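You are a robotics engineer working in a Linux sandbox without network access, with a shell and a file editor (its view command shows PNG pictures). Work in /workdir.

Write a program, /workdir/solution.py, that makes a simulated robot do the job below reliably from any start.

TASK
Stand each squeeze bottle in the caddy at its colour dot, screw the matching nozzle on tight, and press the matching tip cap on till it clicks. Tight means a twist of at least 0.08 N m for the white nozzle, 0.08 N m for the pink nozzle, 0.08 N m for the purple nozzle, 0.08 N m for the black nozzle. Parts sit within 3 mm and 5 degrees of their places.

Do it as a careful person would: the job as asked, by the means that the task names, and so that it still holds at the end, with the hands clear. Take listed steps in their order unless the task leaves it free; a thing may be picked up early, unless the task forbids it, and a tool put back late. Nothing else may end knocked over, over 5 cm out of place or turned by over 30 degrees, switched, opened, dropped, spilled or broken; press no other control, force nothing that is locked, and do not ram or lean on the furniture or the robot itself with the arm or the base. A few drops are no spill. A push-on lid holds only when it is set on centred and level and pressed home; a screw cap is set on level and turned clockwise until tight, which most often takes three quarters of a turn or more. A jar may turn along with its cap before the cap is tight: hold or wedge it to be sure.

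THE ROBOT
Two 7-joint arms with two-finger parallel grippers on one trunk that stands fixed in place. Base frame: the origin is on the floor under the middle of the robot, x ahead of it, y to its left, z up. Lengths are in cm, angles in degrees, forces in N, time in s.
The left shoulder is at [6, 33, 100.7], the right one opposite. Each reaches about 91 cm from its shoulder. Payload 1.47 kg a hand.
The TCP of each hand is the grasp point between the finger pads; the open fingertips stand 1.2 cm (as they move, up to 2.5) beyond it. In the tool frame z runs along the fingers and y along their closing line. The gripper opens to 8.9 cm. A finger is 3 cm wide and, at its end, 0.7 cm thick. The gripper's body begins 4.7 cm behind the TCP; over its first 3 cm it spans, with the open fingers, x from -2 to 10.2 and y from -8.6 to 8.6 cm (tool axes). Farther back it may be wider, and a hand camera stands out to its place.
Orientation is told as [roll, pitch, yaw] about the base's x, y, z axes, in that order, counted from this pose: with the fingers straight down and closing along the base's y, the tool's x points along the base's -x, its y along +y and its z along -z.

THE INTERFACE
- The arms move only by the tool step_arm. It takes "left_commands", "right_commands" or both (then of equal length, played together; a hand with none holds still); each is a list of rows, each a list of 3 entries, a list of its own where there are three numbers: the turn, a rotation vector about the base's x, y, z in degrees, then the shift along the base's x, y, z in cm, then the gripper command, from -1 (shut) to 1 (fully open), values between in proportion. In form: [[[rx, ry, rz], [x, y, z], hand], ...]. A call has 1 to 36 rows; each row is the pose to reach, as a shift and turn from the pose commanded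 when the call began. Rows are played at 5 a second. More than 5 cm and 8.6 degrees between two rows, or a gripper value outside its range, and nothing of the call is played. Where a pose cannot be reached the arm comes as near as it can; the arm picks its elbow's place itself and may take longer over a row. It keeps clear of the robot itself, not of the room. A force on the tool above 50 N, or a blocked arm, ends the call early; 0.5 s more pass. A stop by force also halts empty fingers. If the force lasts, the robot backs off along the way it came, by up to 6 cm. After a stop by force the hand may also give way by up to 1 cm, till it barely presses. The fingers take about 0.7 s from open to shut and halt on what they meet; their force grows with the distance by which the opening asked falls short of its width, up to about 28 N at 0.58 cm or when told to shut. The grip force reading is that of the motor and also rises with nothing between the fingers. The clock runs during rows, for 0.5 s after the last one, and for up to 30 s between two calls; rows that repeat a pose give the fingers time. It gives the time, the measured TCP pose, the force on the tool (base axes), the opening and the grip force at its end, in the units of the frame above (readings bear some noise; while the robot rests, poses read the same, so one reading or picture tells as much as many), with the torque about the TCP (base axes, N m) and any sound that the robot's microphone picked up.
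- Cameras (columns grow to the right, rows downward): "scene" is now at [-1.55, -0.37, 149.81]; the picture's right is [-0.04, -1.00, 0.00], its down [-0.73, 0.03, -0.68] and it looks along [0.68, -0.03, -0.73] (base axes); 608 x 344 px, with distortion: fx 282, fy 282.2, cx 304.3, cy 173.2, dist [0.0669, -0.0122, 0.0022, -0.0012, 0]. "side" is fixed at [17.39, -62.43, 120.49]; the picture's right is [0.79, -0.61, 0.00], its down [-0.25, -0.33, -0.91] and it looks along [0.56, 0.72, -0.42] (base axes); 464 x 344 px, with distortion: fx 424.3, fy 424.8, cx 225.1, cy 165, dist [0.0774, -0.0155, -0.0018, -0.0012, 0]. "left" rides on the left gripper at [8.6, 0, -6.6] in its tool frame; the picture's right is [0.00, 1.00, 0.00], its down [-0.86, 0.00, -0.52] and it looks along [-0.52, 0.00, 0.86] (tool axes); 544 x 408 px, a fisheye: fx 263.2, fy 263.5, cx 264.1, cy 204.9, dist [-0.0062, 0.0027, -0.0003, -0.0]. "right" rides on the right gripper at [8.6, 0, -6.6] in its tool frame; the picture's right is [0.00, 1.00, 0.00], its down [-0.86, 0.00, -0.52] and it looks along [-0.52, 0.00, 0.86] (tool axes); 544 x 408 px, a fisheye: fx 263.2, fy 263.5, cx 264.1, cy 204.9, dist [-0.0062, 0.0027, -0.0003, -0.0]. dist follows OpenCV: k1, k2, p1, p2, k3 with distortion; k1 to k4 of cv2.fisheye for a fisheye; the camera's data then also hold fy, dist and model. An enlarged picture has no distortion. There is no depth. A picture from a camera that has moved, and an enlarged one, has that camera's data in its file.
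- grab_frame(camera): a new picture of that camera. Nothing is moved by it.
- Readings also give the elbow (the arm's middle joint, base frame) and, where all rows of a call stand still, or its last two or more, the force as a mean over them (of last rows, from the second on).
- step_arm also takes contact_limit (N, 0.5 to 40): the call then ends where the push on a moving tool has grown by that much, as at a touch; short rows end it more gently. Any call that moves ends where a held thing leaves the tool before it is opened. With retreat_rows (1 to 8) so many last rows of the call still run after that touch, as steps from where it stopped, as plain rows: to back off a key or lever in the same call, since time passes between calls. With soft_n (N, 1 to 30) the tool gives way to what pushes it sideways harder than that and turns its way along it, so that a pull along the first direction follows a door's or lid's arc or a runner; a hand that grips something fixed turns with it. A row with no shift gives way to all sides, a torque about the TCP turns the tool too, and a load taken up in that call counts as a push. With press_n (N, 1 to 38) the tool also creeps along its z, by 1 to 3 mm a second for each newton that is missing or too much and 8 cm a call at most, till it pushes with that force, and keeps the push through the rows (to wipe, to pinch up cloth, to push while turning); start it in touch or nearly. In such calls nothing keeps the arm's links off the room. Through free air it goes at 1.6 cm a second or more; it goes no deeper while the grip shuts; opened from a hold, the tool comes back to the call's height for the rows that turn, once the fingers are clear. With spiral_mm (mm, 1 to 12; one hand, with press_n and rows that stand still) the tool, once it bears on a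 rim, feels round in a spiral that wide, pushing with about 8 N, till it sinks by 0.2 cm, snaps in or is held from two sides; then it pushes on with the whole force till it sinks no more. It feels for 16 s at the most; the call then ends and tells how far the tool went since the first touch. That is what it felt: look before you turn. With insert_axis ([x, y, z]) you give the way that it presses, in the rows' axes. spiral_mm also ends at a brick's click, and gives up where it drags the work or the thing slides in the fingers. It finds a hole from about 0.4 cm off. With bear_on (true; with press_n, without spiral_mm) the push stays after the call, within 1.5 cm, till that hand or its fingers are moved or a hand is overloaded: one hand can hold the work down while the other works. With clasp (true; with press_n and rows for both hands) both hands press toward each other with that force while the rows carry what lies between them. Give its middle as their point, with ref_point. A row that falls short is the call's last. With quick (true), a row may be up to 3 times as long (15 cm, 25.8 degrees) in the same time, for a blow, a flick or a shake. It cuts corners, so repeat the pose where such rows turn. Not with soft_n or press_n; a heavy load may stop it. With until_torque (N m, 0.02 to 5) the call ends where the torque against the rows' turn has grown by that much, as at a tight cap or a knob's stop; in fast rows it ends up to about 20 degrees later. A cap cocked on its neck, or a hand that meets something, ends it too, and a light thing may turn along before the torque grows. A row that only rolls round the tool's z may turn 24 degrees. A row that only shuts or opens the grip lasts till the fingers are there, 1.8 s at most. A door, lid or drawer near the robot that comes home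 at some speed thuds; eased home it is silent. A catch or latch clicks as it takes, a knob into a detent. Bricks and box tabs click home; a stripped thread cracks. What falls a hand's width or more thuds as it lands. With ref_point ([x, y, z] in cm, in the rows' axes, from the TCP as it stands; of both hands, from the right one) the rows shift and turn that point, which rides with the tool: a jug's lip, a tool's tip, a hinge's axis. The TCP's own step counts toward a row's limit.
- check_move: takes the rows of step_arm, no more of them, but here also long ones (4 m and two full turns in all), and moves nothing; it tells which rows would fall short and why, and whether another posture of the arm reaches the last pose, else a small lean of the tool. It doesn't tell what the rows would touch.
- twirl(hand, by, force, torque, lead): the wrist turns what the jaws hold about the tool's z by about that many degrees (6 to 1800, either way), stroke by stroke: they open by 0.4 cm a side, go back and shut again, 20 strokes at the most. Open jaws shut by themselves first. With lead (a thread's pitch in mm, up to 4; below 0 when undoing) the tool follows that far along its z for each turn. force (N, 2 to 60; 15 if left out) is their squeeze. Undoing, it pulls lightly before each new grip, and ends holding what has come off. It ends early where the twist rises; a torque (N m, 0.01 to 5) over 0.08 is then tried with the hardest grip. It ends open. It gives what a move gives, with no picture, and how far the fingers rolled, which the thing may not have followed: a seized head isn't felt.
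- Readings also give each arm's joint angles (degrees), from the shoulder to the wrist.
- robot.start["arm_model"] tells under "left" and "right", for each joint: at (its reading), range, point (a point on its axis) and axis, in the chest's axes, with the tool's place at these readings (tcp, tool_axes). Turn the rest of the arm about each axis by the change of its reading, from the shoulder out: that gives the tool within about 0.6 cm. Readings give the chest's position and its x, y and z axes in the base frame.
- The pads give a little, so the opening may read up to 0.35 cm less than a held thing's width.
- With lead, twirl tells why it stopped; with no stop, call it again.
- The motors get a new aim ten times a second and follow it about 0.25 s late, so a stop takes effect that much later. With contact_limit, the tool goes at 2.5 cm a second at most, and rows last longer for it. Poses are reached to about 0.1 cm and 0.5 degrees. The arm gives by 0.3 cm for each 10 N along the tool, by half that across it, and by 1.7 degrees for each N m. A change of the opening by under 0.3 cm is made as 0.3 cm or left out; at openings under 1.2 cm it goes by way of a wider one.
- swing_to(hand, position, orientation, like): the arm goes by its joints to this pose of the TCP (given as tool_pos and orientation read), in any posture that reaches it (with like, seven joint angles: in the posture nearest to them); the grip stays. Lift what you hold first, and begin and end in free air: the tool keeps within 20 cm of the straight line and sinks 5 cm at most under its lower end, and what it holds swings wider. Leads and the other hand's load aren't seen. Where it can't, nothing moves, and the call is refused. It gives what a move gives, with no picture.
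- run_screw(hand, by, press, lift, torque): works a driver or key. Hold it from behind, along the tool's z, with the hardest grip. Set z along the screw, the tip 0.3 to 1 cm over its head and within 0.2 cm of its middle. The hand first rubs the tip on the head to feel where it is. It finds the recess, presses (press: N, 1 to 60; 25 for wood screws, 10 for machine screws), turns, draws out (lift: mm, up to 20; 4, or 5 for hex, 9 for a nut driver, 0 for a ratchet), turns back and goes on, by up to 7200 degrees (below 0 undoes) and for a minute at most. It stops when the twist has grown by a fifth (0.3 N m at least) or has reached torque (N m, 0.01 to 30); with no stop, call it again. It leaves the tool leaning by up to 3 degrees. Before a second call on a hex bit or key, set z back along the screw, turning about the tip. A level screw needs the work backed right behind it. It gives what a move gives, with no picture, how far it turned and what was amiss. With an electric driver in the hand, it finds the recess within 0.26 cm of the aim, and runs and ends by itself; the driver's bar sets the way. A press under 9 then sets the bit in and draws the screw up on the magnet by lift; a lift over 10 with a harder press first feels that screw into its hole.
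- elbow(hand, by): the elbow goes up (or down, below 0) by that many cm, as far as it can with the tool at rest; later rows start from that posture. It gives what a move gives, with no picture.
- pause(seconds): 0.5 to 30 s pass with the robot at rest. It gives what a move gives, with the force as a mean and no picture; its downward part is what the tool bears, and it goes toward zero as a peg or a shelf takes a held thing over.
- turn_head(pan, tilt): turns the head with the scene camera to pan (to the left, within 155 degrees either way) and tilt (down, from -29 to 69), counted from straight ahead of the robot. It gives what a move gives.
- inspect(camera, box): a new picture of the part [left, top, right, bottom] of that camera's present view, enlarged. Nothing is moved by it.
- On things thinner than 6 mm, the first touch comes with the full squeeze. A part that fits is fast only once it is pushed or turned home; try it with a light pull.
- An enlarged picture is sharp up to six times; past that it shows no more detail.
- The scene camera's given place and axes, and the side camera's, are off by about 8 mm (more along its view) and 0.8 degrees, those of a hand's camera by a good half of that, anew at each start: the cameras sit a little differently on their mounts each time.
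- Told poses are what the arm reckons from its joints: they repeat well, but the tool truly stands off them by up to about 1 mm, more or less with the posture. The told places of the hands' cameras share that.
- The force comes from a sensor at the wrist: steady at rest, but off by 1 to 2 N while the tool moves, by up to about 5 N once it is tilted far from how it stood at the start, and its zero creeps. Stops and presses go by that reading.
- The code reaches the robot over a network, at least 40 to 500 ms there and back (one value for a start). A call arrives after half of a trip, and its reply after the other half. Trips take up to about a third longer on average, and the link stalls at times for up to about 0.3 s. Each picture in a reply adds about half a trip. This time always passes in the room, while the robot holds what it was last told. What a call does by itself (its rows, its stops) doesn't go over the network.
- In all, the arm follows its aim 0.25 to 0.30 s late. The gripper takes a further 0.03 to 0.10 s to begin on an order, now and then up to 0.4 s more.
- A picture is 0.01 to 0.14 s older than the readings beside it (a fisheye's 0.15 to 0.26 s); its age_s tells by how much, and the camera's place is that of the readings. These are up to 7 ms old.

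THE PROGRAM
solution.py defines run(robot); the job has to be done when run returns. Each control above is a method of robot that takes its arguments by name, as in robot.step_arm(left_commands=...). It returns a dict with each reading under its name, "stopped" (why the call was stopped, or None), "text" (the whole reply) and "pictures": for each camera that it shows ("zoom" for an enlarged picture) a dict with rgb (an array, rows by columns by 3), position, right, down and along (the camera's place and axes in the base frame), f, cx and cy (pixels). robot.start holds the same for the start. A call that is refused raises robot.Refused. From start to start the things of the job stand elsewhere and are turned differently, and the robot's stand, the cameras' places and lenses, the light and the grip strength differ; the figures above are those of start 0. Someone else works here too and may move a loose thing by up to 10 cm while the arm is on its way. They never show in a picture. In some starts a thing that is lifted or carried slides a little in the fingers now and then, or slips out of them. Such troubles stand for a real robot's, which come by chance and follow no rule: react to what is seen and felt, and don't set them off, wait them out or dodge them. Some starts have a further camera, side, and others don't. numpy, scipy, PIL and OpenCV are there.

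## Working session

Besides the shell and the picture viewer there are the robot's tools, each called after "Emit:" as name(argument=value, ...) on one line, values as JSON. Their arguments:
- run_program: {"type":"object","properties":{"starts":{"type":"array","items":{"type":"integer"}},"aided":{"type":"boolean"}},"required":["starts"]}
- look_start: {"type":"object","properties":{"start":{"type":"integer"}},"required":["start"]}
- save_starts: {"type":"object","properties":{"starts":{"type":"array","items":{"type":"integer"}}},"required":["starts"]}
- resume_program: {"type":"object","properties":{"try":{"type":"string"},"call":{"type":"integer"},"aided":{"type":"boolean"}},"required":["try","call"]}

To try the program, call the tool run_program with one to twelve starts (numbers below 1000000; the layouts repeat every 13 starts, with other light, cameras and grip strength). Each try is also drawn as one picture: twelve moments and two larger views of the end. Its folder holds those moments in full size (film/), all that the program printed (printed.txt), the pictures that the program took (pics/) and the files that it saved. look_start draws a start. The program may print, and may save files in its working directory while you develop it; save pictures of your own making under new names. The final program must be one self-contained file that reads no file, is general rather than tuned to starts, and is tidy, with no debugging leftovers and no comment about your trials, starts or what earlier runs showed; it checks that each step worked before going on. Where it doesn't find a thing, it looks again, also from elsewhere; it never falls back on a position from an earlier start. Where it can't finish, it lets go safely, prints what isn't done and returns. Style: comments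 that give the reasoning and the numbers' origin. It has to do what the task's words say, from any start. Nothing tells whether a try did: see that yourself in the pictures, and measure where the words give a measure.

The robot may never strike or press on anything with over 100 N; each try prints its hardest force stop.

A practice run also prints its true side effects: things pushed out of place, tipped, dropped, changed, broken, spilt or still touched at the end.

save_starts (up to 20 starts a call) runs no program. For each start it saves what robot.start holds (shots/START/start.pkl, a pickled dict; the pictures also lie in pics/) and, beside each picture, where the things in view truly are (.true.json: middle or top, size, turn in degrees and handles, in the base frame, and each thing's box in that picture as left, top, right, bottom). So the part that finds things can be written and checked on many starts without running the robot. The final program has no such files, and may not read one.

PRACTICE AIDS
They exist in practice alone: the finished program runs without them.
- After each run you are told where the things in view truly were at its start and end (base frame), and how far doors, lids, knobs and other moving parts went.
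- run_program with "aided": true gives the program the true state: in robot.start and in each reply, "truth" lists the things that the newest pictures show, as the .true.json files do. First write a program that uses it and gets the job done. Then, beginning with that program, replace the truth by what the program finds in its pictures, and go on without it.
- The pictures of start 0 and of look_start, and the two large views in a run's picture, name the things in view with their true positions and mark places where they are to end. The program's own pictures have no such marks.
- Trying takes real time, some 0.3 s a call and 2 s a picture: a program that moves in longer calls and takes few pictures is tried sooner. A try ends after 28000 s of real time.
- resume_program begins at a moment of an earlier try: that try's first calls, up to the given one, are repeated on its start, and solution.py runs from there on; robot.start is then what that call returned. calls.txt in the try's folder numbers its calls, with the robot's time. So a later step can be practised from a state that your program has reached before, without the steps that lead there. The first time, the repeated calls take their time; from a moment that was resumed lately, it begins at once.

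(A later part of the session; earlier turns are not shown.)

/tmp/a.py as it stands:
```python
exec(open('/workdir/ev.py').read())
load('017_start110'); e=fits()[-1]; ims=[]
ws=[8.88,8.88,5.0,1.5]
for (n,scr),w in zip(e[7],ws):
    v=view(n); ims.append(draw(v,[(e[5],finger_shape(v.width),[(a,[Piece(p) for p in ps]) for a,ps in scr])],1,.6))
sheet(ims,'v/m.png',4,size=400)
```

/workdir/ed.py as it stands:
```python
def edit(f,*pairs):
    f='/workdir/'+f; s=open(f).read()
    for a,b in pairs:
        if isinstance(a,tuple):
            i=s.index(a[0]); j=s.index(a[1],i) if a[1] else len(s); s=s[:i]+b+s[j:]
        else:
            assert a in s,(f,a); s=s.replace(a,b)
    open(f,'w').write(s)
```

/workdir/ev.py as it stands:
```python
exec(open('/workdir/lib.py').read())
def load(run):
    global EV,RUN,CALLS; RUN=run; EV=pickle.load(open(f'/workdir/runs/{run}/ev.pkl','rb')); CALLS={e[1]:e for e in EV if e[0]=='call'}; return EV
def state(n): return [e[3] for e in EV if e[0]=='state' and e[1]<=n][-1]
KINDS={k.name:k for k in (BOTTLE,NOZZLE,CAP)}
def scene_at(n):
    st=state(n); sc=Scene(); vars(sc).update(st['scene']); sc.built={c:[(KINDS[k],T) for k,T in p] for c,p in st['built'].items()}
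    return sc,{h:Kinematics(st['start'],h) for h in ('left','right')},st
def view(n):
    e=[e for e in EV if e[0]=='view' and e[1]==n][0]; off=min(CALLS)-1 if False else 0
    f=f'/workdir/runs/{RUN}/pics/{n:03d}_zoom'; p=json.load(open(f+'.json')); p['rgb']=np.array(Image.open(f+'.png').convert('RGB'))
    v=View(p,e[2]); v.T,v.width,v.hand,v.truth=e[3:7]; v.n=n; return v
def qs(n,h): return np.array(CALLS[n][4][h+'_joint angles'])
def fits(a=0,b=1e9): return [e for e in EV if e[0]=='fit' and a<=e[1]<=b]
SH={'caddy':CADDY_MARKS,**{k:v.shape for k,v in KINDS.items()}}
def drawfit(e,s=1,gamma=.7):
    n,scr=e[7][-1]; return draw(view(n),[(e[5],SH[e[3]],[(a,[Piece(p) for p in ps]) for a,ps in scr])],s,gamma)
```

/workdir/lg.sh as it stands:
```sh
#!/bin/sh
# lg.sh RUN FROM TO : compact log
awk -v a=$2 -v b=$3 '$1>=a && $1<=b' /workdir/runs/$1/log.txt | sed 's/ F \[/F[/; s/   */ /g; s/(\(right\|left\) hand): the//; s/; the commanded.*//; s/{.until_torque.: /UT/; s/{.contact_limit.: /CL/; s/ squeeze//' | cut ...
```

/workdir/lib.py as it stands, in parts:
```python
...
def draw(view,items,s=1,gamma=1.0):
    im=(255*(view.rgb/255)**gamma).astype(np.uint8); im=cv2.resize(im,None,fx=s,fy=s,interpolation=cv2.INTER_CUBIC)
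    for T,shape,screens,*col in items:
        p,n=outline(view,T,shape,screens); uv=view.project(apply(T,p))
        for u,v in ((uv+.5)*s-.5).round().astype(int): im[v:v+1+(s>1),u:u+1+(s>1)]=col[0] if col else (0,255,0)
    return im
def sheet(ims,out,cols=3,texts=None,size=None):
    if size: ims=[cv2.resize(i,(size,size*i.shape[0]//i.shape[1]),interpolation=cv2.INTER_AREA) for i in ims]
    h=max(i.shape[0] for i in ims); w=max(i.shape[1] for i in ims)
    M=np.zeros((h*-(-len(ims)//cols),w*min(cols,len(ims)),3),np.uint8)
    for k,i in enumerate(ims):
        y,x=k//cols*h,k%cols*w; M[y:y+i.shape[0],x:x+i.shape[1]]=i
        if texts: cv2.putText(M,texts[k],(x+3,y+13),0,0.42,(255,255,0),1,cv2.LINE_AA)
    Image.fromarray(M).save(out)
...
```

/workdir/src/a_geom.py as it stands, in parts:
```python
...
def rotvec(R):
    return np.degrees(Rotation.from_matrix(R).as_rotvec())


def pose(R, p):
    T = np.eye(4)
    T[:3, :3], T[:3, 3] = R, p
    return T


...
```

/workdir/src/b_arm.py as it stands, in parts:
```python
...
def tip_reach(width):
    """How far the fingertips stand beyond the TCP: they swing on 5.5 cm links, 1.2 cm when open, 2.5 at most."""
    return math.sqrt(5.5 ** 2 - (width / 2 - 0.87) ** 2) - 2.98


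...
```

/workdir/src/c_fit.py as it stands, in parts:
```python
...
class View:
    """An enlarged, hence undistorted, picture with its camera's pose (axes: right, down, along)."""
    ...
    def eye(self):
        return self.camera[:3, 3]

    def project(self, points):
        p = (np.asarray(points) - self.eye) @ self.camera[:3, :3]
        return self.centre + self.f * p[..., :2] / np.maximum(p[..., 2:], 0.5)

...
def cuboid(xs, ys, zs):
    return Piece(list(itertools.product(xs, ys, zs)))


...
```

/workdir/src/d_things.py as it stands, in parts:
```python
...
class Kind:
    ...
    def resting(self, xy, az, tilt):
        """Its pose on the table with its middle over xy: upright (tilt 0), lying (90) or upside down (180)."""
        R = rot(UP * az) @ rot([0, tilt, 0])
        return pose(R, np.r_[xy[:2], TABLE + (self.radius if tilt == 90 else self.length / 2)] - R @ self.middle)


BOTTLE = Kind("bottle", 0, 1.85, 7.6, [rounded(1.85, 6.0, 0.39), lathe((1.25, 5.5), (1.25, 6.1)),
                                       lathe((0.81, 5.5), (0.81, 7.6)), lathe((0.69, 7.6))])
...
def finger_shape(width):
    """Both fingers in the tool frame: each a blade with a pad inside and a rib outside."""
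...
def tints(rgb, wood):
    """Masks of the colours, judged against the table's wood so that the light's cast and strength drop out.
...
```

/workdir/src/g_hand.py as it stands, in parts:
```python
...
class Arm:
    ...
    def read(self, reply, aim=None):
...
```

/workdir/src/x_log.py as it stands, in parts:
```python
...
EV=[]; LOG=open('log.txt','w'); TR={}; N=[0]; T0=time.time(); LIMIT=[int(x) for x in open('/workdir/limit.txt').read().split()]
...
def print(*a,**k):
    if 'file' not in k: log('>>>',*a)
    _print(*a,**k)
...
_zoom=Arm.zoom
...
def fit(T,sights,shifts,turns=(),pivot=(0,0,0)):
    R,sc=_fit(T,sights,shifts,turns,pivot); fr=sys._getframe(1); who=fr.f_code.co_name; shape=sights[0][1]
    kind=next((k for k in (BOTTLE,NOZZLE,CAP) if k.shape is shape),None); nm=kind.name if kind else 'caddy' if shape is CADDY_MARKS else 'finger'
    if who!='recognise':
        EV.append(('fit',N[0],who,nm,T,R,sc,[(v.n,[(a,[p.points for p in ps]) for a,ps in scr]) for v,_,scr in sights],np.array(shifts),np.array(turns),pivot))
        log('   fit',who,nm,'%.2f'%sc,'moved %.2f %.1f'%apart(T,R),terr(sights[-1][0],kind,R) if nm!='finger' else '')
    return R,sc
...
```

View /workdir/v/m.png

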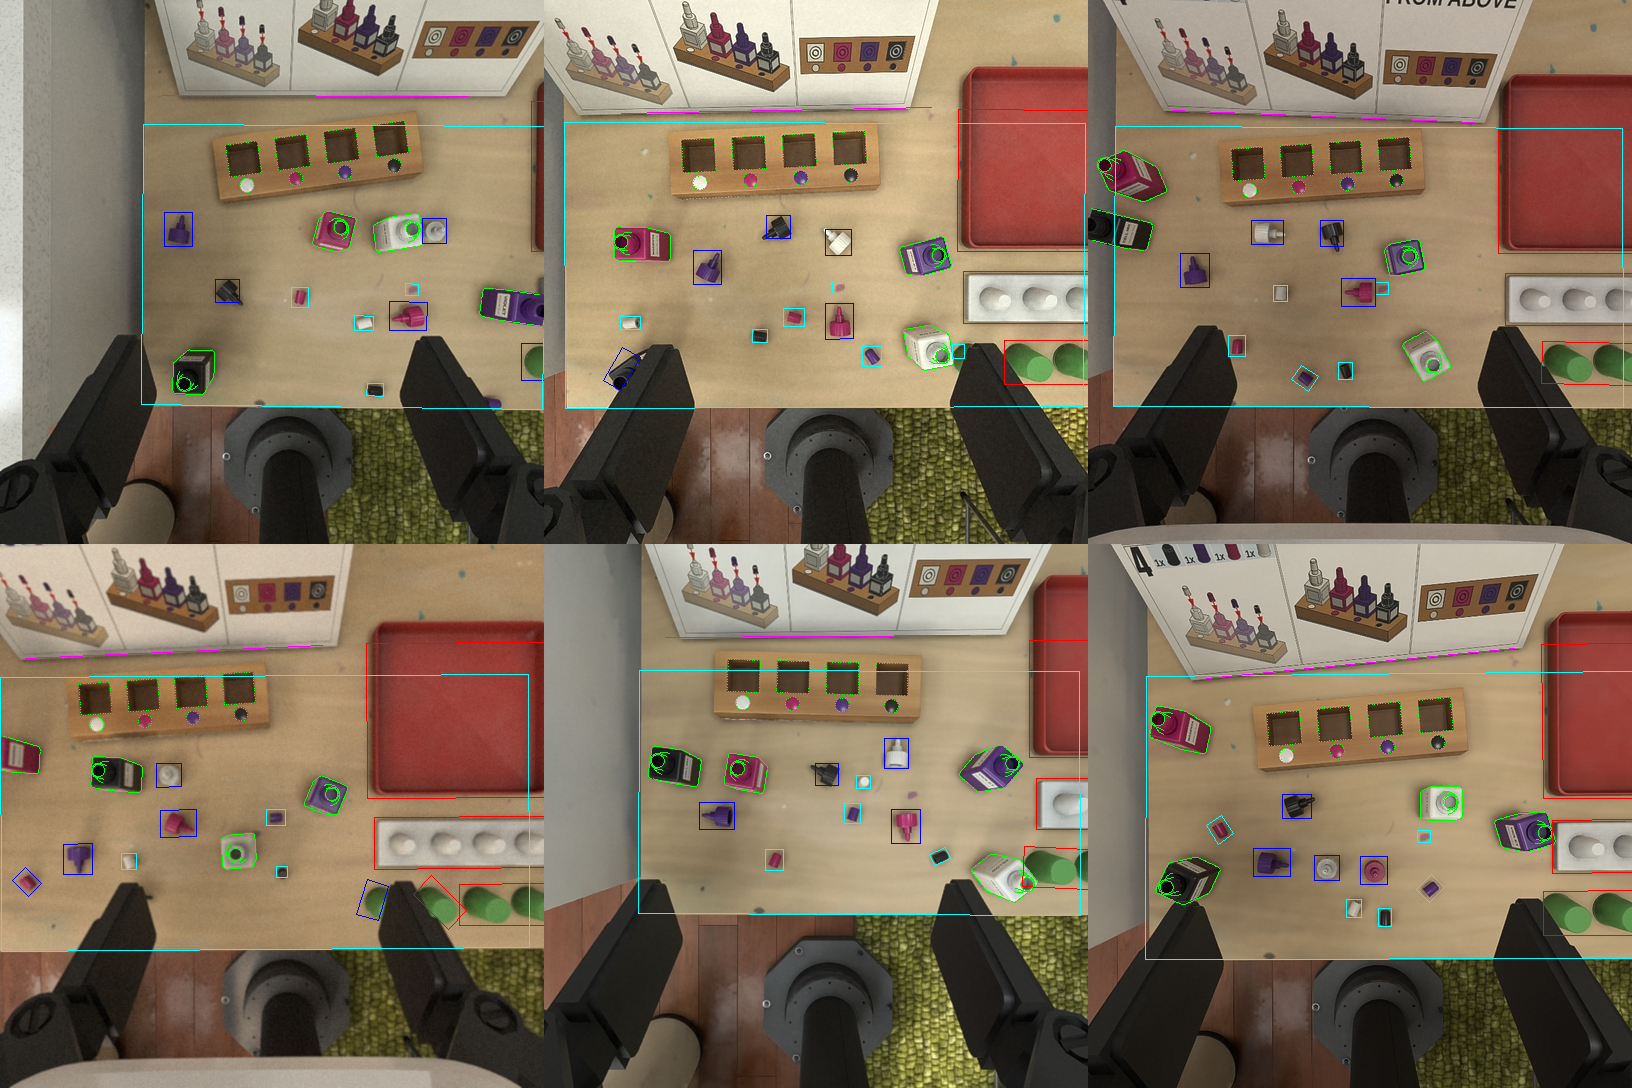

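```bash
cd /workdir && ls runs/017_start110 runs/017_start110/pics; for r in runs/017*; do echo -n "$r $(ls $r/pics | wc -l); "; done; du -sh runs; df -h . | tail -1
```

```text
runs/017_start110:
calls.txt
ev.pkl
film
film.png
log.txt
pics
printed.txt
solution.py

runs/017_start110/pics:
000_left.json
000_left.png
000_right.json
000_right.png
000_scene.json
000_scene.png
000_side.json
000_side.png
019_zoom.json
019_zoom.png
020_zoom.json
020_zoom.png
024_zoom.json
024_zoom.png
027_zoom.json
027_zoom.png
runs/017_start100 212; runs/017_start101 250; runs/017_start102 284; runs/017_start103 260; runs/017_start104 256; runs/017_start105 400; runs/017_start106 292; runs/017_start107 254; runs/017_start108 254; runs/017_start109 220; runs/017_start110 16; runs/017_start111 252; 1.1G	runs
/dev/vda        252G  2.5G   79G   4% /
```

```bash
cd /workdir && head -24 runs/017_start110/calls.txt | cut -c1-100; python - <<'E'
from ed import edit
edit('ev.py',(("def view(n):","    v=View("),"""def view(n):
    views=[e for e in EV if e[0]=='view']; k=[e[1] for e in views].index(n); e=views[k]
    f=sorted(glob.glob(f'/workdir/runs/{RUN}/pics/*_zoom.png'),key=lambda f:int(f.split('/')[-1].split('_')[0]))[k][:-4]
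    p=json.load(open(f+'.json')); p['rgb']=np.array(Image.open(f+'.png').convert('RGB'))
"""))
E
rm v/m.png; OMP_NUM_THREADS=1 python /tmp/a.py
```

```text
1 1.9 s swing_to
2 3.4 s swing_to
3 5.0 s swing_to
4 6.4 s swing_to
5 7.6 s step_arm
6 9.3 s swing_to
7 11.0 s swing_to
8 12.4 s swing_to
9 14.1 s swing_to
10 15.4 s swing_to
11 16.9 s swing_to
12 18.1 s swing_to
13 19.4 s step_arm
14 20.2 s step_arm
15 21.5 s step_arm
16 21.6 s inspect
17 21.7 s inspect
18 23.0 s step_arm
19 24.3 s step_arm
20 24.3 s inspect
21 25.7 s step_arm
22 26.9 s step_arm
23 27.0 s inspect
24 29.6 s swing_to
```

View /workdir/v/m.png

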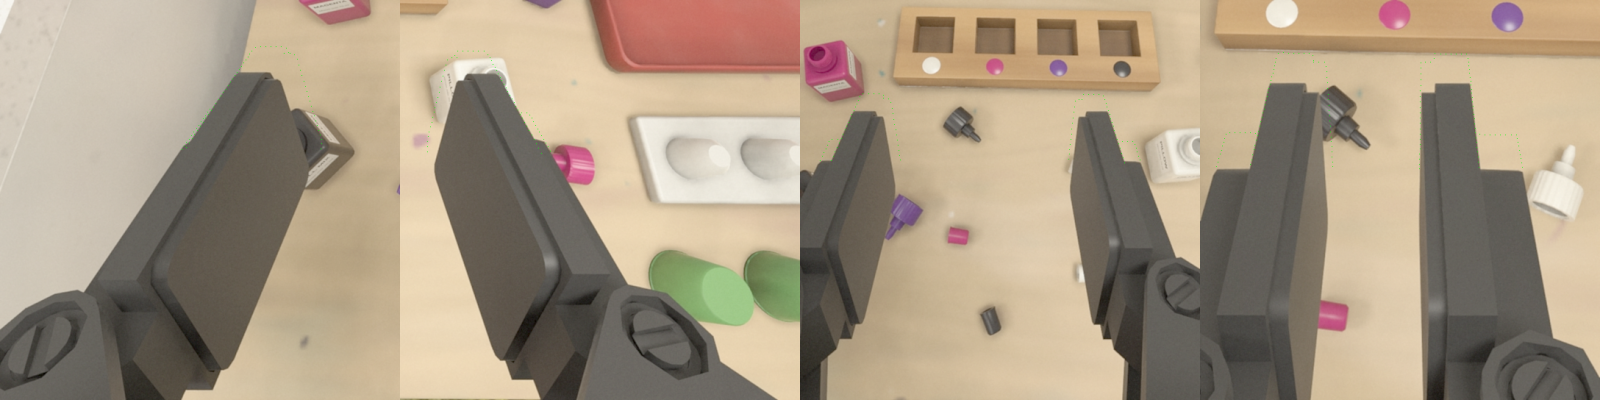

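```bash
cd /workdir && cat > /tmp/a.py <<'E'
exec(open('/workdir/ev.py').read())
for run in ('017_start110','017_start109','017_start105'):
    load(run); e=fits()[0]; views=[(view(n),view(n).width) for n,_ in e[7]]
    for guess in [np.zeros(3), *np.eye(3) * 0.7, *np.eye(3) * -0.7]:
        T=pose(np.eye(3),guess); t=time.time()
        for shift, turn in ((0.9, 1.0), (0.4, 1.2), (0.1, 0.5)):
            sights = [(v, finger_shape(w), [(T, [cuboid((-2, 2), (-8, 8), (-9, tip_reach(w) - 3.05))])]) for v, w in views]
            T, score = fit(T, sights, np.eye(3) * shift, np.eye(3) * turn if shift<.5 else ())
        print(run,guess,'%.2f'%score,T[:3,3],rotvec(T[:3,:3]),'%.1fs'%(time.time()-t))
E
OMP_NUM_THREADS=1 python /tmp/a.py
```

```text
017_start110 [0. 0. 0.] 0.80 [-0.18 -0.45 -0.08] [-0.16 -0.51  0.01] 0.6s
017_start110 [0.7 0.  0. ] 0.80 [-0.18 -0.45 -0.08] [-0.16 -0.51  0.01] 0.6s
017_start110 [0.  0.7 0. ] 0.14 [0.33 0.51 0.38] [ 0.27 -0.26 -0.3 ] 0.6s
017_start110 [0.  0.  0.7] 0.80 [-0.18 -0.45 -0.08] [-0.16 -0.51  0.01] 0.5s
017_start110 [-0.7 -0.  -0. ] 0.81 [-0.18 -0.45 -0.08] [-0.16 -0.51  0.01] 0.6s
017_start110 [-0.  -0.7 -0. ] 0.80 [-0.18 -0.45 -0.08] [-0.16 -0.51  0.01] 0.6s
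017_start110 [-0.  -0.  -0.7] 0.80 [-0.18 -0.45 -0.08] [-0.16 -0.51  0.01] 0.6s
017_start109 [0. 0. 0.] 0.78 [-0.27  0.19  0.05] [-0.48  0.34 -0.16] 0.6s
017_start109 [0.7 0.  0. ] 0.78 [-0.27  0.19  0.05] [-0.48  0.34 -0.16] 0.5s
017_start109 [0.  0.7 0. ] 0.78 [-0.27  0.19  0.05] [-0.48  0.34 -0.16] 0.6s
017_start109 [0.  0.  0.7] 0.78 [-0.27  0.19  0.05] [-0.48  0.34 -0.16] 0.5s
017_start109 [-0.7 -0.  -0. ] 0.78 [-0.27  0.19  0.05] [-0.48  0.34 -0.16] 0.6s
017_start109 [-0.  -0.7 -0. ] 0.78 [-0.27  0.19  0.05] [-0.48  0.34 -0.16] 0.6s
017_start109 [-0.  -0.  -0.7] 0.78 [-0.27  0.19  0.05] [-0.48  0.34 -0.16] 0.6s
017_start105 [0. 0. 0.] 0.82 [-0.36  0.25 -0.29] [-0.18 -1.03 -0.13] 0.6s
017_start105 [0.7 0.  0. ] 0.82 [-0.36  0.25 -0.29] [-0.18 -1.03 -0.13] 0.6s
017_start105 [0.  0.7 0. ] 0.82 [-0.36  0.25 -0.29] [-0.18 -1.03 -0.12] 0.6s
017_start105 [0.  0.  0.7] 0.82 [-0.36  0.25 -0.29] [-0.18 -1.03 -0.13] 0.5s
017_start105 [-0.7 -0.  -0. ] 0.82 [-0.36  0.25 -0.29] [-0.18 -1.03 -0.13] 0.6s
017_start105 [-0.  -0.7 -0. ] 0.82 [-0.36  0.25 -0.29] [-0.18 -1.03 -0.12] 0.6s
017_start105 [-0.  -0.  -0.7] 0.82 [-0.36  0.25 -0.29] [-0.18 -1.03 -0.13] 0.7s
```

```bash
cd /workdir && grep -E '==|>>>|rec|fit' runs/017_start100/log.txt | awk '$1<260' | cut -c1-170 | sed 's/   */ /g; s/ squeeze//' | head -120
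```

```text
 0 == park
 27 fit calibrate finger 0.79 moved 0.48 0.0 
 27 fit calibrate finger 0.84 moved 0.00 0.6 
 27 fit calibrate finger 0.84 moved 0.00 0.0 
 27 == survey 0
 31 fit find_caddy caddy 0.94 moved 0.47 0.3 bottle caddy err [0.31 0.04 0. ] tilt 0.0/0 yaw 0.0
 31 rec 31 bottle [ 62.25 -35. 78.56] 0.53 white bottle err [ -0.34 -15.85 -1.95] tilt 90.0/0 yaw -12.7
 31 rec 31 bottle [ 62.5 -14.5 78.56] 0.53 white bottle err [ 0.3 -3.05 0. ] tilt 0.0/0 yaw -3.4
 31 rec 31 bottle [ 62.25 -18.5 78.56] 0.50 white bottle err [-0.35 -7.33 -1.95] tilt 90.0/0 yaw -12.6
 31 rec 31 bottle [82.75 31.5 78.56] 0.33 pink bottle err [12.21 5.79 0. ] tilt 0.0/0 yaw -3.5
 31 rec 31 bottle [56.25 31.5 78.56] 0.32 pink bottle err [-16.23 6.93 -1.95] tilt 90.0/0 yaw -6.8
 31 rec 31 bottle [ 62.38 -31. 78.56] 0.51 white bottle err [ -0.55 -12.31 0. ] tilt 0.0/0 yaw 40.2
 31 rec 31 bottle [74. 29.25 78.56] 0.72 pink bottle err [0.21 0.12 0. ] tilt 0.0/0 yaw 0.3
 31 rec 31 bottle [68. -7.75 78.56] 0.72 purple bottle err [0.29 0.1 0. ] tilt 0.0/0 yaw 0.9
 31 rec 31 bottle [70. 13. 78.56] 0.67 black bottle err [0.22 0.08 0. ] tilt 0.0/0 yaw 2.5
 31 == pick bottle black right
 36 fit close_look bottle 0.77 moved 0.20 2.5 black bottle err [ 0.08 -0.06 0. ] tilt 0.0/0 yaw -0.1
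 40 == place bottle black
 43 fit review_grip bottle 0.71 moved 0.01 0.2 black bottle err [ 0.03 0.03 -0.06] tilt 0.1/0 yaw -0.0
 44 fit locate caddy 0.90 moved 0.25 0.1 bottle caddy err [ 0.07 -0.01 0.05] tilt 0.0/0 yaw 0.1
 46 fit review_grip bottle 0.72 moved 0.03 0.2 black bottle err [ 0.06 0. -0.02] tilt 0.3/0 yaw -0.0
 47 fit locate caddy 0.90 moved 0.05 0.0 bottle caddy err [ 0.04 -0.02 0.09] tilt 0.0/0 yaw 0.1
 53 fit locate bottle 0.72 moved 0.09 0.2 black bottle err [ 0.06 -0. 0.03] tilt 0.0/0 yaw -0.1
 53 >>> black bottle: in place
 53 == survey 0
 58 fit find_caddy caddy 0.93 moved 0.19 0.2 bottle caddy err [ 0.23 -0.01 0.09] tilt 0.0/0 yaw -0.1
 58 rec 58 bottle [ 62.12 -36.5 78.56] 0.54 white bottle err [ -0.75 -17.68 0. ] tilt 0.0/0 yaw 3.3
 58 rec 58 bottle [ 62.5 -14.75 78.56] 0.48 white bottle err [ 0.37 -4.07 -1.95] tilt 90.0/0 yaw 29.0
 58 rec 58 bottle [82.88 31.38 78.56] 0.32 pink bottle err [12.54 5.69 0. ] tilt 0.0/0 yaw -3.6
 58 rec 58 bottle [56. 31.38 78.56] 0.31 pink bottle err [-17.63 6.53 0. ] tilt 0.0/0 yaw -17.8
 58 rec 58 bottle [ 62.12 -18.75 78.56] 0.50 white bottle err [ 0.46 -7.62 -1.95] tilt 90.0/0 yaw -14.4
 58 rec 58 bottle [78.75 31.38 78.56] 0.32 pink bottle err [ 7.44 6.84 -1.95] tilt 90.0/0 yaw -4.0
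 58 rec 58 bottle [74. 29.25 78.56] 0.71 pink bottle err [0.2 0.06 0. ] tilt 0.0/0 yaw 1.0
 58 rec 58 bottle [67.88 -7.75 78.56] 0.71 purple bottle err [0.25 0.02 0. ] tilt 0.0/0 yaw -1.5
 58 == pick bottle purple right
 64 fit close_look bottle 0.70 moved 0.15 1.5 purple bottle err [ 0.1 -0. 0. ] tilt 0.0/0 yaw 0.0
 68 == place bottle purple
 72 fit review_grip bottle 0.75 moved 0.02 0.3 purple bottle err [ 0. -0.01 0.04] tilt 0.3/0 yaw -0.1
 73 fit locate caddy 0.90 moved 0.16 0.0 bottle caddy err [ 0.09 -0.07 0.12] tilt 0.0/0 yaw -0.1
 75 fit review_grip bottle 0.75 moved 0.04 0.2 purple bottle err [ 0.09 -0.05 0.02] tilt 0.4/0 yaw -0.1
 76 fit locate caddy 0.90 moved 0.03 0.0 bottle caddy err [ 0.07 -0.07 0.15] tilt 0.0/0 yaw -0.0
 82 fit locate bottle 0.72 moved 0.10 0.3 purple bottle err [ 0.06 -0.06 0.09] tilt 0.0/0 yaw -0.3
 82 >>> purple bottle: in place
 82 == survey 0
 87 fit find_caddy caddy 0.92 moved 0.17 0.0 bottle caddy err [0.2 0.05 0.15] tilt 0.0/0 yaw -0.0
 87 rec 87 bottle [ 62.12 -36.38 78.56] 0.52 white bottle err [ -0.34 -17.12 -1.95] tilt 90.0/0 yaw -12.4
 87 rec 87 bottle [ 62.5 -14.88 78.56] 0.52 white bottle err [-0.32 -4.17 0. ] tilt 0.0/0 yaw -21.8
 87 rec 87 bottle [82.88 31.38 78.56] 0.33 pink bottle err [11.34 5.79 0. ] tilt 0.0/0 yaw -3.2
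 87 rec 87 bottle [56. 31.38 78.56] 0.36 pink bottle err [-17.14 6.11 -1.95] tilt 90.0/0 yaw 19.9
 87 rec 87 bottle [ 62.25 -18.88 78.56] 0.50 white bottle err [-0.34 -7.65 -1.95] tilt 90.0/0 yaw -13.3
 87 rec 87 bottle [78.75 31.38 78.56] 0.39 pink bottle err [ 7.31 5.82 -1.95] tilt 90.0/0 yaw -6.3
 87 rec 87 bottle [74. 29.25 78.56] 0.73 pink bottle err [0.19 0.12 0. ] tilt 0.0/0 yaw 0.8
 87 == pick bottle pink left
 87 == park
 107 fit calibrate finger 0.60 moved 0.88 0.0 
 107 fit calibrate finger 0.84 moved 0.01 0.6 
 107 fit calibrate finger 0.85 moved 0.00 0.0 
 112 fit close_look bottle 0.66 moved 0.26 0.9 pink bottle err [-0.06 0.04 0. ] tilt 0.0/0 yaw -0.1
 116 == place bottle pink
 121 fit review_grip bottle 0.84 moved 0.15 0.6 pink bottle err [-0.01 -0.08 -0.12] tilt 0.6/0 yaw 0.2
 122 fit locate caddy 0.88 moved 0.29 0.2 bottle caddy err [-0.07 -0.07 0.09] tilt 0.0/0 yaw -0.3
 124 fit review_grip bottle 0.83 moved 0.01 0.0 pink bottle err [-0.01 -0.06 -0.21] tilt 0.3/0 yaw -0.4
 125 fit locate caddy 0.91 moved 0.03 0.0 bottle caddy err [-0.06 -0.07 0.06] tilt 0.0/0 yaw -0.3
 131 fit locate bottle 0.69 moved 0.11 0.3 pink bottle err [-0. -0.04 -0.04] tilt 0.0/0 yaw -0.6
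 131 >>> pink bottle: in place
 131 == survey 0
 135 fit find_caddy caddy 0.92 moved 0.17 0.1 bottle caddy err [ 0.11 -0.03 0.06] tilt 0.0/0 yaw -0.4
 135 rec 135 bottle [ 61.88 -34.38 78.56] 0.54 white bottle err [ -0.62 -15.48 -1.95] tilt 90.0/0 yaw -12.8
 135 rec 135 bottle [ 62.25 -14.75 78.56] 0.53 white bottle err [ 0.24 -4.04 -1.95] tilt 90.0/0 yaw -14.5
 135 rec 135 bottle [83. 31.25 78.56] 0.34 pink bottle err [ 5.46 25.5 -0.8 ] tilt 0.0/0 yaw 5.9
 135 rec 135 bottle [56.25 31.38 78.56] 0.32 pink bottle err [-22.55 26.66 -2.75] tilt 90.0/0 yaw 3.7
 135 rec 135 bottle [ 62. -18.75 78.56] 0.51 white bottle err [ 0.27 -7.57 -1.95] tilt 90.0/0 yaw -14.3
 135 rec 135 bottle [78.88 31.25 78.56] 0.34 pink bottle err [ 0.86 25.48 -0.8 ] tilt 0.0/0 yaw 6.9
 135 >>> trouble: no white bottle is within reach
 135 == let_go
 135 == survey 9
 139 fit find_caddy caddy 0.79 moved 0.08 0.2 bottle caddy err [0.04 0.02 0.06] tilt 0.0/0 yaw -0.5
 139 rec 139 bottle [ 62. -39.25 78.56] 0.56 white bottle err [ -0.47 -21.33 0. ] tilt 0.0/0 yaw -31.5
 139 rec 139 bottle [ 62.25 -14.88 78.56] 0.61 white bottle err [ 0.13 -4.22 -1.95] tilt 90.0/0 yaw -9.2
 139 rec 139 bottle [ 61.88 -18.88 78.56] 0.56 white bottle err [-0.55 -8.06 0. ] tilt 0.0/0 yaw -30.7
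 139 rec 139 bottle [ 61.88 -35.25 78.56] 0.60 white bottle err [ -0.26 -19.44 0. ] tilt 0.0/0 yaw -29.7
 139 rec 139 bottle [ 84. -10.75 78.56] 0.53 black bottle err [ 8.57 -3.28 -2.75] tilt 90.0/0 yaw 6.3
 139 rec 139 bottle [ 62. -31.25 78.56] 0.58 white bottle err [ -0.6 -12.82 0. ] tilt 0.0/0 yaw -15.0
 139 >>> trouble: no white bottle is within reach
 139 == let_go
 139 == survey -9
 143 fit find_caddy caddy 0.85 moved 0.19 0.1 bottle caddy err [0.23 0.08 0.06] tilt 0.0/0 yaw -0.4
 143 rec 143 bottle [ 62. -40.62 78.56] 0.54 white bottle err [ -0.5 -21.2 -1.95] tilt 90.0/0 yaw -11.6
 143 rec 143 bottle [83. 30.88 78.56] 0.34 pink bottle err [-0.47 26.69 -2.75] tilt 90.0/0 yaw 5.5
 143 rec 143 bottle [55.25 30.88 78.56] 0.40 pink bottle err [-23.43 26. -2.75] tilt 90.0/0 yaw 29.1
 143 rec 143 bottle [ 62.38 -14.88 78.56] 0.48 white bottle err [ 0.38 -4.04 -1.95] tilt 90.0/0 yaw 25.5
 143 rec 143 bottle [78.88 30.88 78.56] 0.32 pink bottle err [-4.72 26.85 -2.75] tilt 90.0/0 yaw 12.4
 143 rec 143 bottle [59.38 30.88 78.56] 0.35 pink bottle err [-23.25 26.7 -2.75] tilt 90.0/0 yaw 26.9
 143 >>> trouble: no white bottle is within reach
 143 == let_go
 143 == survey 0
 148 fit find_caddy caddy 0.92 moved 0.14 0.1 bottle caddy err [0.1 0.02 0.06] tilt 0.0/0 yaw -0.3
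 148 rec 148 bottle [ 61.88 -34.5 78.56] 0.53 white bottle err [ -0.58 -15.48 -1.95] tilt 90.0/0 yaw -12.4
 148 rec 148 bottle [ 62.25 -15.62 78.56] 0.44 white bottle err [-0.51 -4.48 -1.95] tilt 90.0/0 yaw -14.3
 148 rec 148 bottle [82.88 31.25 78.56] 0.38 pink bottle err [ 6.73 25.42 -2.75] tilt 90.0/0 yaw 9.0
 148 rec 148 bottle [ 61.88 -19.62 78.56] 0.48 white bottle err [-0.56 -7.55 -1.95] tilt 90.0/0 yaw -13.3
 148 rec 148 bottle [ 84. -11.62 78.56] 0.52 black bottle err [ 8.44 -8.52 -2.75] tilt 90.0/0 yaw 7.5
 148 rec 148 bottle [ 62. -30.5 78.56] 0.48 white bottle err [ -0.58 -12.2 -1.95] tilt 90.0/0 yaw -13.1
 148 >>> trouble: no white bottle is within reach
 148 == let_go
 148 == survey 9
 152 fit find_caddy caddy 0.80 moved 0.04 0.1 bottle caddy err [0.06 0. 0.06] tilt 0.0/0 yaw -0.4
 152 rec 152 bottle [ 61.88 -39.12 78.56] 0.59 white bottle err [ -0.65 -19.89 -1.95] tilt 90.0/0 yaw -13.1
 152 rec 152 bottle [ 62.25 -14.88 78.56] 0.59 white bottle err [ 0.13 -4.22 -1.95] tilt 90.0/0 yaw -12.3
 152 rec 152 bottle [ 61.88 -18.88 78.56] 0.59 white bottle err [-0.56 -8.09 0. ] tilt 0.0/0 yaw -15.9
 152 rec 152 bottle [ 61.75 -35.12 78.56] 0.61 white bottle err [ -0.64 -15.74 -1.95] tilt 90.0/0 yaw -12.0
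 152 rec 152 bottle [ 84. -10.75 78.56] 0.52 black bottle err [ 8.55 -3.3 -2.75] tilt 90.0/0 yaw 6.0
 152 rec 152 bottle [ 61.88 -23. 78.56] 0.55 white bottle err [ 0.23 -12.3 -1.95] tilt 90.0/0 yaw -13.4
 152 == pick bottle white right
 152 == park
 161 fit close_look bottle 0.09 moved 0.57 2.4 white bottle err [ -0.94 -16.19 -1.95] tilt 90.0/0 yaw -9.7
 161 >>> trouble: the white bottle is not where it was
 161 == let_go
 161 == survey -9
 166 fit find_caddy caddy 0.81 moved 0.35 0.8 bottle caddy err [0.36 0.2 0.06] tilt 0.0/0 yaw 0.4
```

```bash
cd /workdir && cat > /tmp/a.py <<'E'
exec(open('/workdir/ev.py').read())
load('017_start100'); v=view(31); w=state(53)['wood']; m=tints(v.smooth,w)
im=v.rgb.astype(np.uint8); mk=np.zeros_like(im); 
for c,col in dict(white=(255,255,255),pink=(255,0,120),purple=(120,0,255),black=(0,200,200),caddy=(200,120,0),wood=(60,60,30)).items(): mk[m[c]]=col
T=BOTTLE.resting([62.4,-15],-105,0); d=draw(v,[(T,BOTTLE.shape,())],3)
u,vv=(v.project([62.4,-17,78])*3).astype(int); print(im.shape)
sheet([im,mk,d[max(0,vv-270):vv+270,u-300:u+240]],'v/m.png',3)
E
OMP_NUM_THREADS=1 python /tmp/a.py
```

```text
(544, 544, 3)
```

View /workdir/v/m.png

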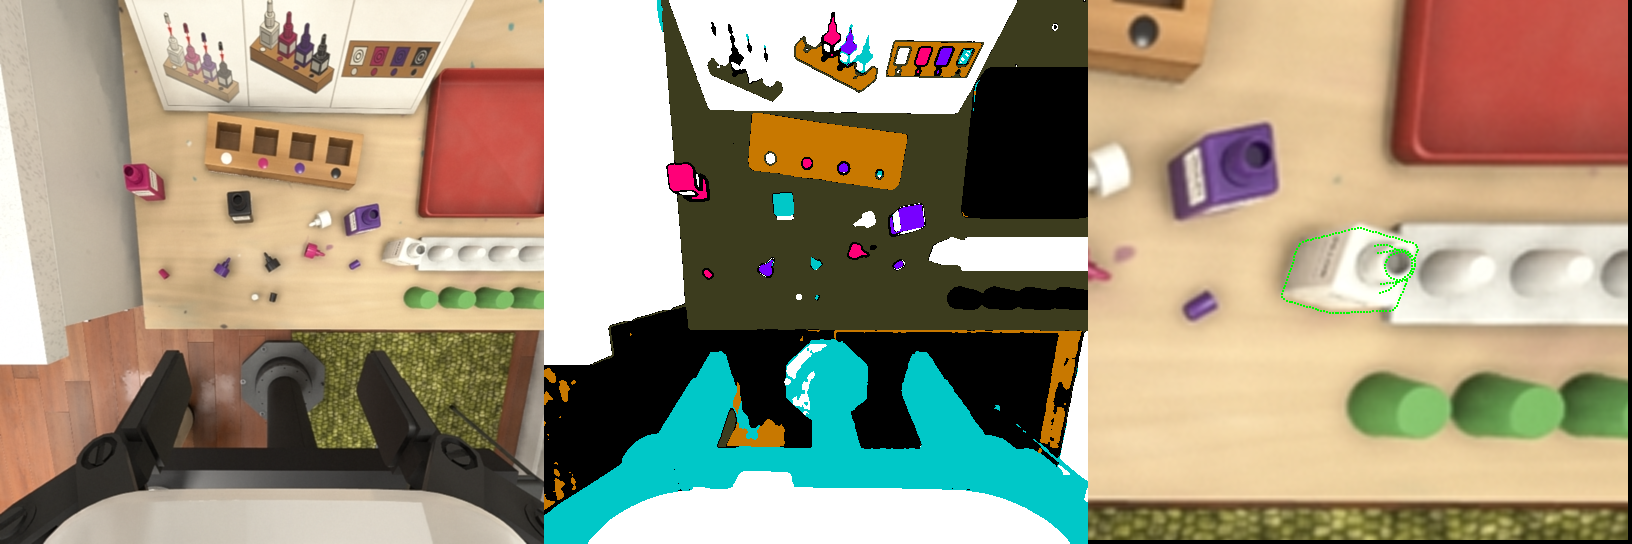

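```bash
cd /workdir && c() { grep -E '==|>>>|rec|fit' runs/$1/log.txt | awk -v a=$2 -v b=$3 '$1>=a && $1<=b' | sed 's/   */ /g; s/ squeeze//; s/ tilt/ t/' | cut -c1-130; }; for r in runs/017*; do echo $r $(grep '>>> trouble' $r/log.txt | awk '{print $1":"$5"_"$6"_"$7"_"$8}'); done; echo; c 017_start105 30 75
```

```text
runs/017_start100 135:white_bottle_is_within 139:white_bottle_is_within 143:white_bottle_is_within 148:white_bottle_is_within 161:white_bottle_is_not 171:white_bottle_is_not 295:nozzle_is_no_longer 398:black_nozzle_is_in 405:black_nozzle_is_in 411:black_nozzle_is_in 418:black_nozzle_is_in 424:black_nozzle_is_in 429:left_arm_finds_no 517:tip_cap_is_no
runs/017_start101 42:purple_pocket_is_not 162:white_bottle_is_within
runs/017_start102 88:bottle_is_no_longer 313:left_arm_finds_no
runs/017_start103 194:purple_nozzle_is_not 435:nozzle_does_not_come
runs/017_start104 127:purple_bottle_is_not 137:purple_bottle_is_not 418:nozzle_does_not_come
runs/017_start105 94:black_bottle_does_not 101:right_arm_finds_no 220:black_bottle_does_not 344:white_bottle_does_not 396:white_bottle_is_within
runs/017_start106 748:jaws_shut_to_0.00
runs/017_start107
runs/017_start108
runs/017_start109 83:bottle_is_no_longer 118:jaws_shut_to_4.19 179:white_bottle_is_within 184:white_bottle_is_within 188:white_bottle_is_within 192:white_bottle_is_within 196:white_bottle_is_within 431:pink_nozzle_is_in 435:pink_nozzle_is_in
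runs/017_start110
runs/017_start111 397:right_arm_finds_no

 34 fit close_look bottle 0.64 moved 0.37 0.0 black bottle err [0.08 0.05 0. ] t 0.0/0 yaw 0.0
 38 == place bottle black
 42 fit review_grip bottle 0.73 moved 0.05 0.9 black bottle err [-0.01 -0.03 -0.02] t 1.0/0 yaw 0.1
 43 fit locate caddy 0.90 moved 0.50 0.0 bottle caddy err [0.19 0.03 0.05] t 0.0/0 yaw 0.0
 45 fit review_grip bottle 0.75 moved 0.01 0.1 black bottle err [ 0.02 0.02 -0.04] t 0.2/1 yaw -0.1
 46 fit locate caddy 0.80 moved 0.04 0.0 bottle caddy err [0.18 0.02 0.09] t 0.0/0 yaw 0.0
 53 fit review_grip bottle 0.79 moved 0.01 0.1 black bottle err [ 0.04 0.03 -0.05] t 0.3/1 yaw 0.1
 54 fit locate caddy 0.96 moved 0.05 0.1 bottle caddy err [0.14 0.05 0.11] t 0.0/0 yaw 0.1
 56 fit review_grip bottle 0.75 moved 0.01 0.1 black bottle err [-0.02 0.02 0.03] t 0.2/1 yaw 0.0
 57 fit locate caddy 0.88 moved 0.02 0.0 bottle caddy err [0.13 0.04 0.13] t 0.0/0 yaw 0.1
 64 fit review_grip bottle 0.79 moved 0.01 0.1 black bottle err [ 0.01 0.04 -0.09] t 0.2/1 yaw 0.1
 65 fit locate caddy 0.96 moved 0.05 0.0 bottle caddy err [0.17 0.02 0.14] t 0.0/0 yaw 0.1
 67 fit review_grip bottle 0.76 moved 0.01 0.1 black bottle err [ 0.03 -0.01 -0.11] t 0.2/1 yaw 0.1
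 68 fit locate caddy 0.84 moved 0.01 0.0 bottle caddy err [0.17 0.02 0.14] t 0.0/0 yaw 0.1
 75 fit review_grip bottle 0.79 moved 0.01 0.1 black bottle err [-0.02 0.04 -0.07] t 0.2/1 yaw 0.2
```

```bash
cd /workdir && ./lg.sh 017_start105 44 52 150| grep -v fit; ./lg.sh 017_start105 58 60 150 | grep -v fit;  ./lg.sh 017_start105 91 102 150; echo; grep -E 'contact_limit' runs/017_start105/log.txt | awk '$1<420' | sed 's/   */ /g' | cut -c1-75; grep -E 'locate caddy' runs/017_start105/log.txt | awk '$1<420{print $1,$12,$13,$14,$15}' | tr '\n' ';'
```

```text
 44 68s st r 8 [80.66 1.03 85.26] w 3.67F[ 1.38 -0.35 -1.18] Mz 0.04 
 47 70s st r 3 [80.69 1.07 84.18] w 3.67F[ 1.26 -0.34 -1.36] Mz 0.03 
 48 72s st r 26 [80.66 1.05 83.36] w 3.67F[ 0.4 -0.7 -0.6] Mz 0.08 CL3.5} ["stopped in row 7  force on the tool changed by as much as was asked
 49 74s st r 4 [80.65 1.06 85.22] w 3.67F[ 1.09 -0.11 -1.04] Mz 0.01 
 50 76s st r 8 [74.64 0.81 90.72] w 3.67F[ 0.69 -0.54 -1.5 ] Mz 0.04 
 51 78s sw r 0 [74.64 0.73 90.71] w 3.67F[ 1. -0.1 -1.6] Mz 0.02 dq 1 
 52 79s st r 3 [74.6 0.73 90.75] w 3.67F[ 1.03 0.22 -1.43] Mz -0.01 
 58 85s st r 3 [80.64 1.14 84.25] w 3.67F[ 1.08 -0.5 -1.26] Mz 0.07 
 59 88s st r 26 [80.6 1.09 83.23] w 3.67F[ 0.8 -0.5 -1.3] Mz 0.06 CL3.5} ["stopped in row 8  force on the tool changed by as much as was asked
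 60 89s st r 4 [80.61 1.14 85.35] w 3.67F[ 1. -0.34 -1.31] Mz 0.04 
 91 131s st r 3 [80.62 1.12 84.29] w 3.67F[ 0.93 -0.34 -1.18] Mz 0.04 
 92 134s st r 26 [80.61 1.12 83.29] w 3.67F[-2.6 -1.4 2.2] Mz 0.09 CL3.5} ["stopped in row 10  force on the tool changed by as much as was asked
 93 135s st r 4 [80.65 0.98 85.33] w 3.67F[ 0.92 -0.34 -1.22] Mz 0.03 
 94 138s st r 8 [74.64 0.75 90.79] w 3.67F[ 0.71 -0.34 -0.92] Mz 0.02 
 94 >>> trouble: the black bottle does not go into its place
 94 == let_go
 94 == put_down bottle
 95 140s sw r 0 [59.24 16.99 87.3 ] w 3.67F[ 0.8 -0.2 -0.8] Mz 0.03 dq 2 
 96 141s sw r 0 [55.45 20.95 86.36] w 3.67F[ 1.2 -0.1 -0.9] Mz -0.02 dq 3 
 97 142s st r 3 [55.39 21.01 86.39] w 3.67F[ 1.03 -0.3 -1.48] Mz 0.03 
 98 144s st r 5 [55.43 21. 81.92] w 3.67F[ 1.13 -0.11 -1.45] Mz 0.01 
 99 148s st r 14 [55.39 21.02 80.39] w 3.67F[ 0.84 -0.48 1.61] Mz 0.04 CL3.5} 
 100 149s st r 1 [55.39 21. 80.17] w 4.52F[ 0.85 -0.09 0.31] Mz 0.0 
 101 151s st r 7 [55.41 21.01 86.35] w 4.52F[ 0.8 -0.22 -0.26] Mz 0.01 
 101 == survey 9
 101 >>> trouble: the right arm finds no clear way
 101 == let_go
 101 == survey -9
 102 153s sw r 0 [ 53.67 4.51 104.7 ] w 4.52F[ 0.6 -0.4 -0.3] Mz 0.01 dq 0 

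 36 57s st r 18 [53.94 25.83 80.33] w 5.03 F [ 0.5 0.07 -0.52] Mz 0.02 {'co
 48 72s st r 26 [80.66 1.05 83.36] w 3.67 F [ 0.4 -0.7 -0.6] Mz 0.08 {'cont
 59 88s st r 26 [80.6 1.09 83.23] w 3.67 F [ 0.8 -0.5 -1.3] Mz 0.06 {'conta
 70 103s st r 26 [80.62 1.08 83.17] w 3.67 F [ 0.7 -0.1 -1.9] Mz 0.01 {'con
 81 118s st r 26 [80.63 1.11 83.29] w 3.67 F [ 0.6 -0.5 -0.9] Mz 0.06 {'con
 92 134s st r 26 [80.61 1.12 83.29] w 3.67 F [-2.6 -1.4 2.2] Mz 0.09 {'cont
 99 148s st r 14 [55.39 21.02 80.39] w 3.67 F [ 0.84 -0.48 1.61] Mz 0.04 {'
 113 175s st r 17 [67.04 -8.06 80.25] w 5.07 F [ 1.02 -0.39 -0.09] Mz 0.08 
 125 191s st r 26 [79.84 7.12 83.22] w 3.67 F [ 1. -0.1 -1.2] Mz 0.02 {'con
 136 207s st r 26 [79.8 7.07 83.19] w 3.67 F [ 1. -0.5 -1.6] Mz 0.05 {'cont
 147 226s st r 26 [79.8 7.1 81.11] w 3.67 F [ 1. -0.3 0.2] Mz 0.05 {'contac
 163 254s st r 18 [54.92 20.99 80.23] w 5.07 F [ 0.92 -0.27 0.23] Mz 0.03 {
 174 269s st r 26 [80.24 1.08 83.23] w 3.67 F [ 0.5 -0.2 -0.5] Mz 0.03 {'co
 185 285s st r 26 [80.16 1.11 83.18] w 3.67 F [ 0.5 -0.5 -1. ] Mz 0.07 {'co
 196 300s st r 26 [80.17 1.1 83.18] w 3.67 F [ 0.8 -0.6 -1.1] Mz 0.07 {'con
 207 316s st r 26 [80.17 1.13 83.11] w 3.67 F [ 0.6 -0.4 -1. ] Mz 0.03 {'co
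 218 331s st r 26 [80.21 1.09 83.23] w 3.67 F [ 1.1 0.1 -0.9] Mz 0.0 {'cont
 226 348s st r 14 [55.01 18. 80.29] w 3.67 F [ 0.92 -1.06 1.71] Mz 0.06 {'c
 239 373s st r 18 [55.41 17.99 80.37] w 5.07 F [ 0.73 -0.52 0.08] Mz 0.05 {
 251 392s st r 26 [80.64 1.11 81.2 ] w 3.67 F [ 0.7 -0.3 0. ] Mz 0.03 {'con
 284 445s st l 17 [56.24 -8.47 80.28] w 5.07 F [-0.2 0.19 -0.23] Mz -0.01 {
 298 465s st l 26 [79.21 19. 83.11] w 3.67 F [-0.8 0.1 -0.9] Mz -0.01 {'con
 309 481s st l 26 [79.22 18.88 83.12] w 3.67 F [-0.7 0.1 -0.8] Mz -0.01 {'c
 320 496s st l 26 [79.23 19.01 83.1 ] w 3.67 F [-0.3 0.1 -1.2] Mz 0.0 {'con
 331 512s st l 26 [79.24 18.99 83.15] w 3.67 F [-0.7 0.2 -0.4] Mz -0.03 {'c
 342 527s st l 26 [79.22 18.92 83.06] w 3.67 F [-0.7 0.2 -1.2] Mz 0.0 {'con
 349 542s st l 14 [62.5 -7.49 80.23] w 3.67 F [-0.36 0.41 -0.14] Mz -0.01 {
 364 568s st l 17 [68.35 25.61 80.21] w 5.13 F [-0.17 0.06 0.07] Mz 0.02 {'
 376 585s st l 26 [79.49 13. 83.07] w 3.71 F [-0.3 0.2 -0.9] Mz 0.0 {'conta
 387 604s st l 26 [79.5 12.96 81.01] w 3.71 F [-1.91 0.54 2.68] Mz -0.01 {'
 408 638s st l 18 [62.4 -7.47 80.3 ] w 5.07 F [-0.25 0.08 0.11] Mz 0.01 {'c
43 [0.19 0.03 0.05] tilt;46 [0.18 0.02 0.09] tilt;54 [0.14 0.05 0.11] tilt;57 [0.13 0.04 0.13] tilt;65 [0.17 0.02 0.14] tilt;68 [0.17 0.02 0.14] tilt;76 [0.17 0.05 0.14] tilt;79 [0.17 0.04 0.14] tilt;87 [0.18 0.04 0.15] tilt;90 [0.17 0.03 0.15] tilt;120 [0.13 0.05 0.16] tilt;123 [0.13 0.05 0.16] tilt;131 [0.14 0.03 0.16] tilt;134 [0.14 0.03 0.16] tilt;142 [0.15 0.05 0.17] tilt;145 [0.14 0.05 0.18] tilt;169 [0.15 0.01 0.18] tilt;172 [0.15 0.01 0.18] tilt;180 [0.15 0.04 0.17] tilt;183 [0.15 0.04 0.18] tilt;191 [0.15 0.01 0.17] tilt;194 [0.14 0.01 0.18] tilt;202 [0.13 0.03 0.18] tilt;205 [0.13 0.03 0.18] tilt;213 [0.16 0.06 0.18] tilt;216 [0.16 0.05 0.19]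 tilt;246 [0.15 0.03 0.18] tilt;249 [0.16 0.03 0.18] tilt;293 [ 0.06 -0.05 0.15];296 [ 0.06 -0.05 0.13];304 [ 0.13 -0.04 0.12];307 [ 0.13 -0.04 0.12];315 [ 0.08 -0.03 0.1;318 [ 0.08 -0.03 0.09];326 [ 0.1 -0.05 0.09];329 [ 0.09 -0.05 0.1;337 [ 0.08 -0.06 0.1;340 [ 0.07 -0.06 0.11];371 [ 0.08 -0.03 0.07];374 [ 0.09 -0.03 0.05];382 [ 0.09 -0.03 0.06];385 [ 0.09 -0.03 0.06];415 [0.07 0. 0.05] tilt;418 [0.07 0. 0.05] tilt;
```

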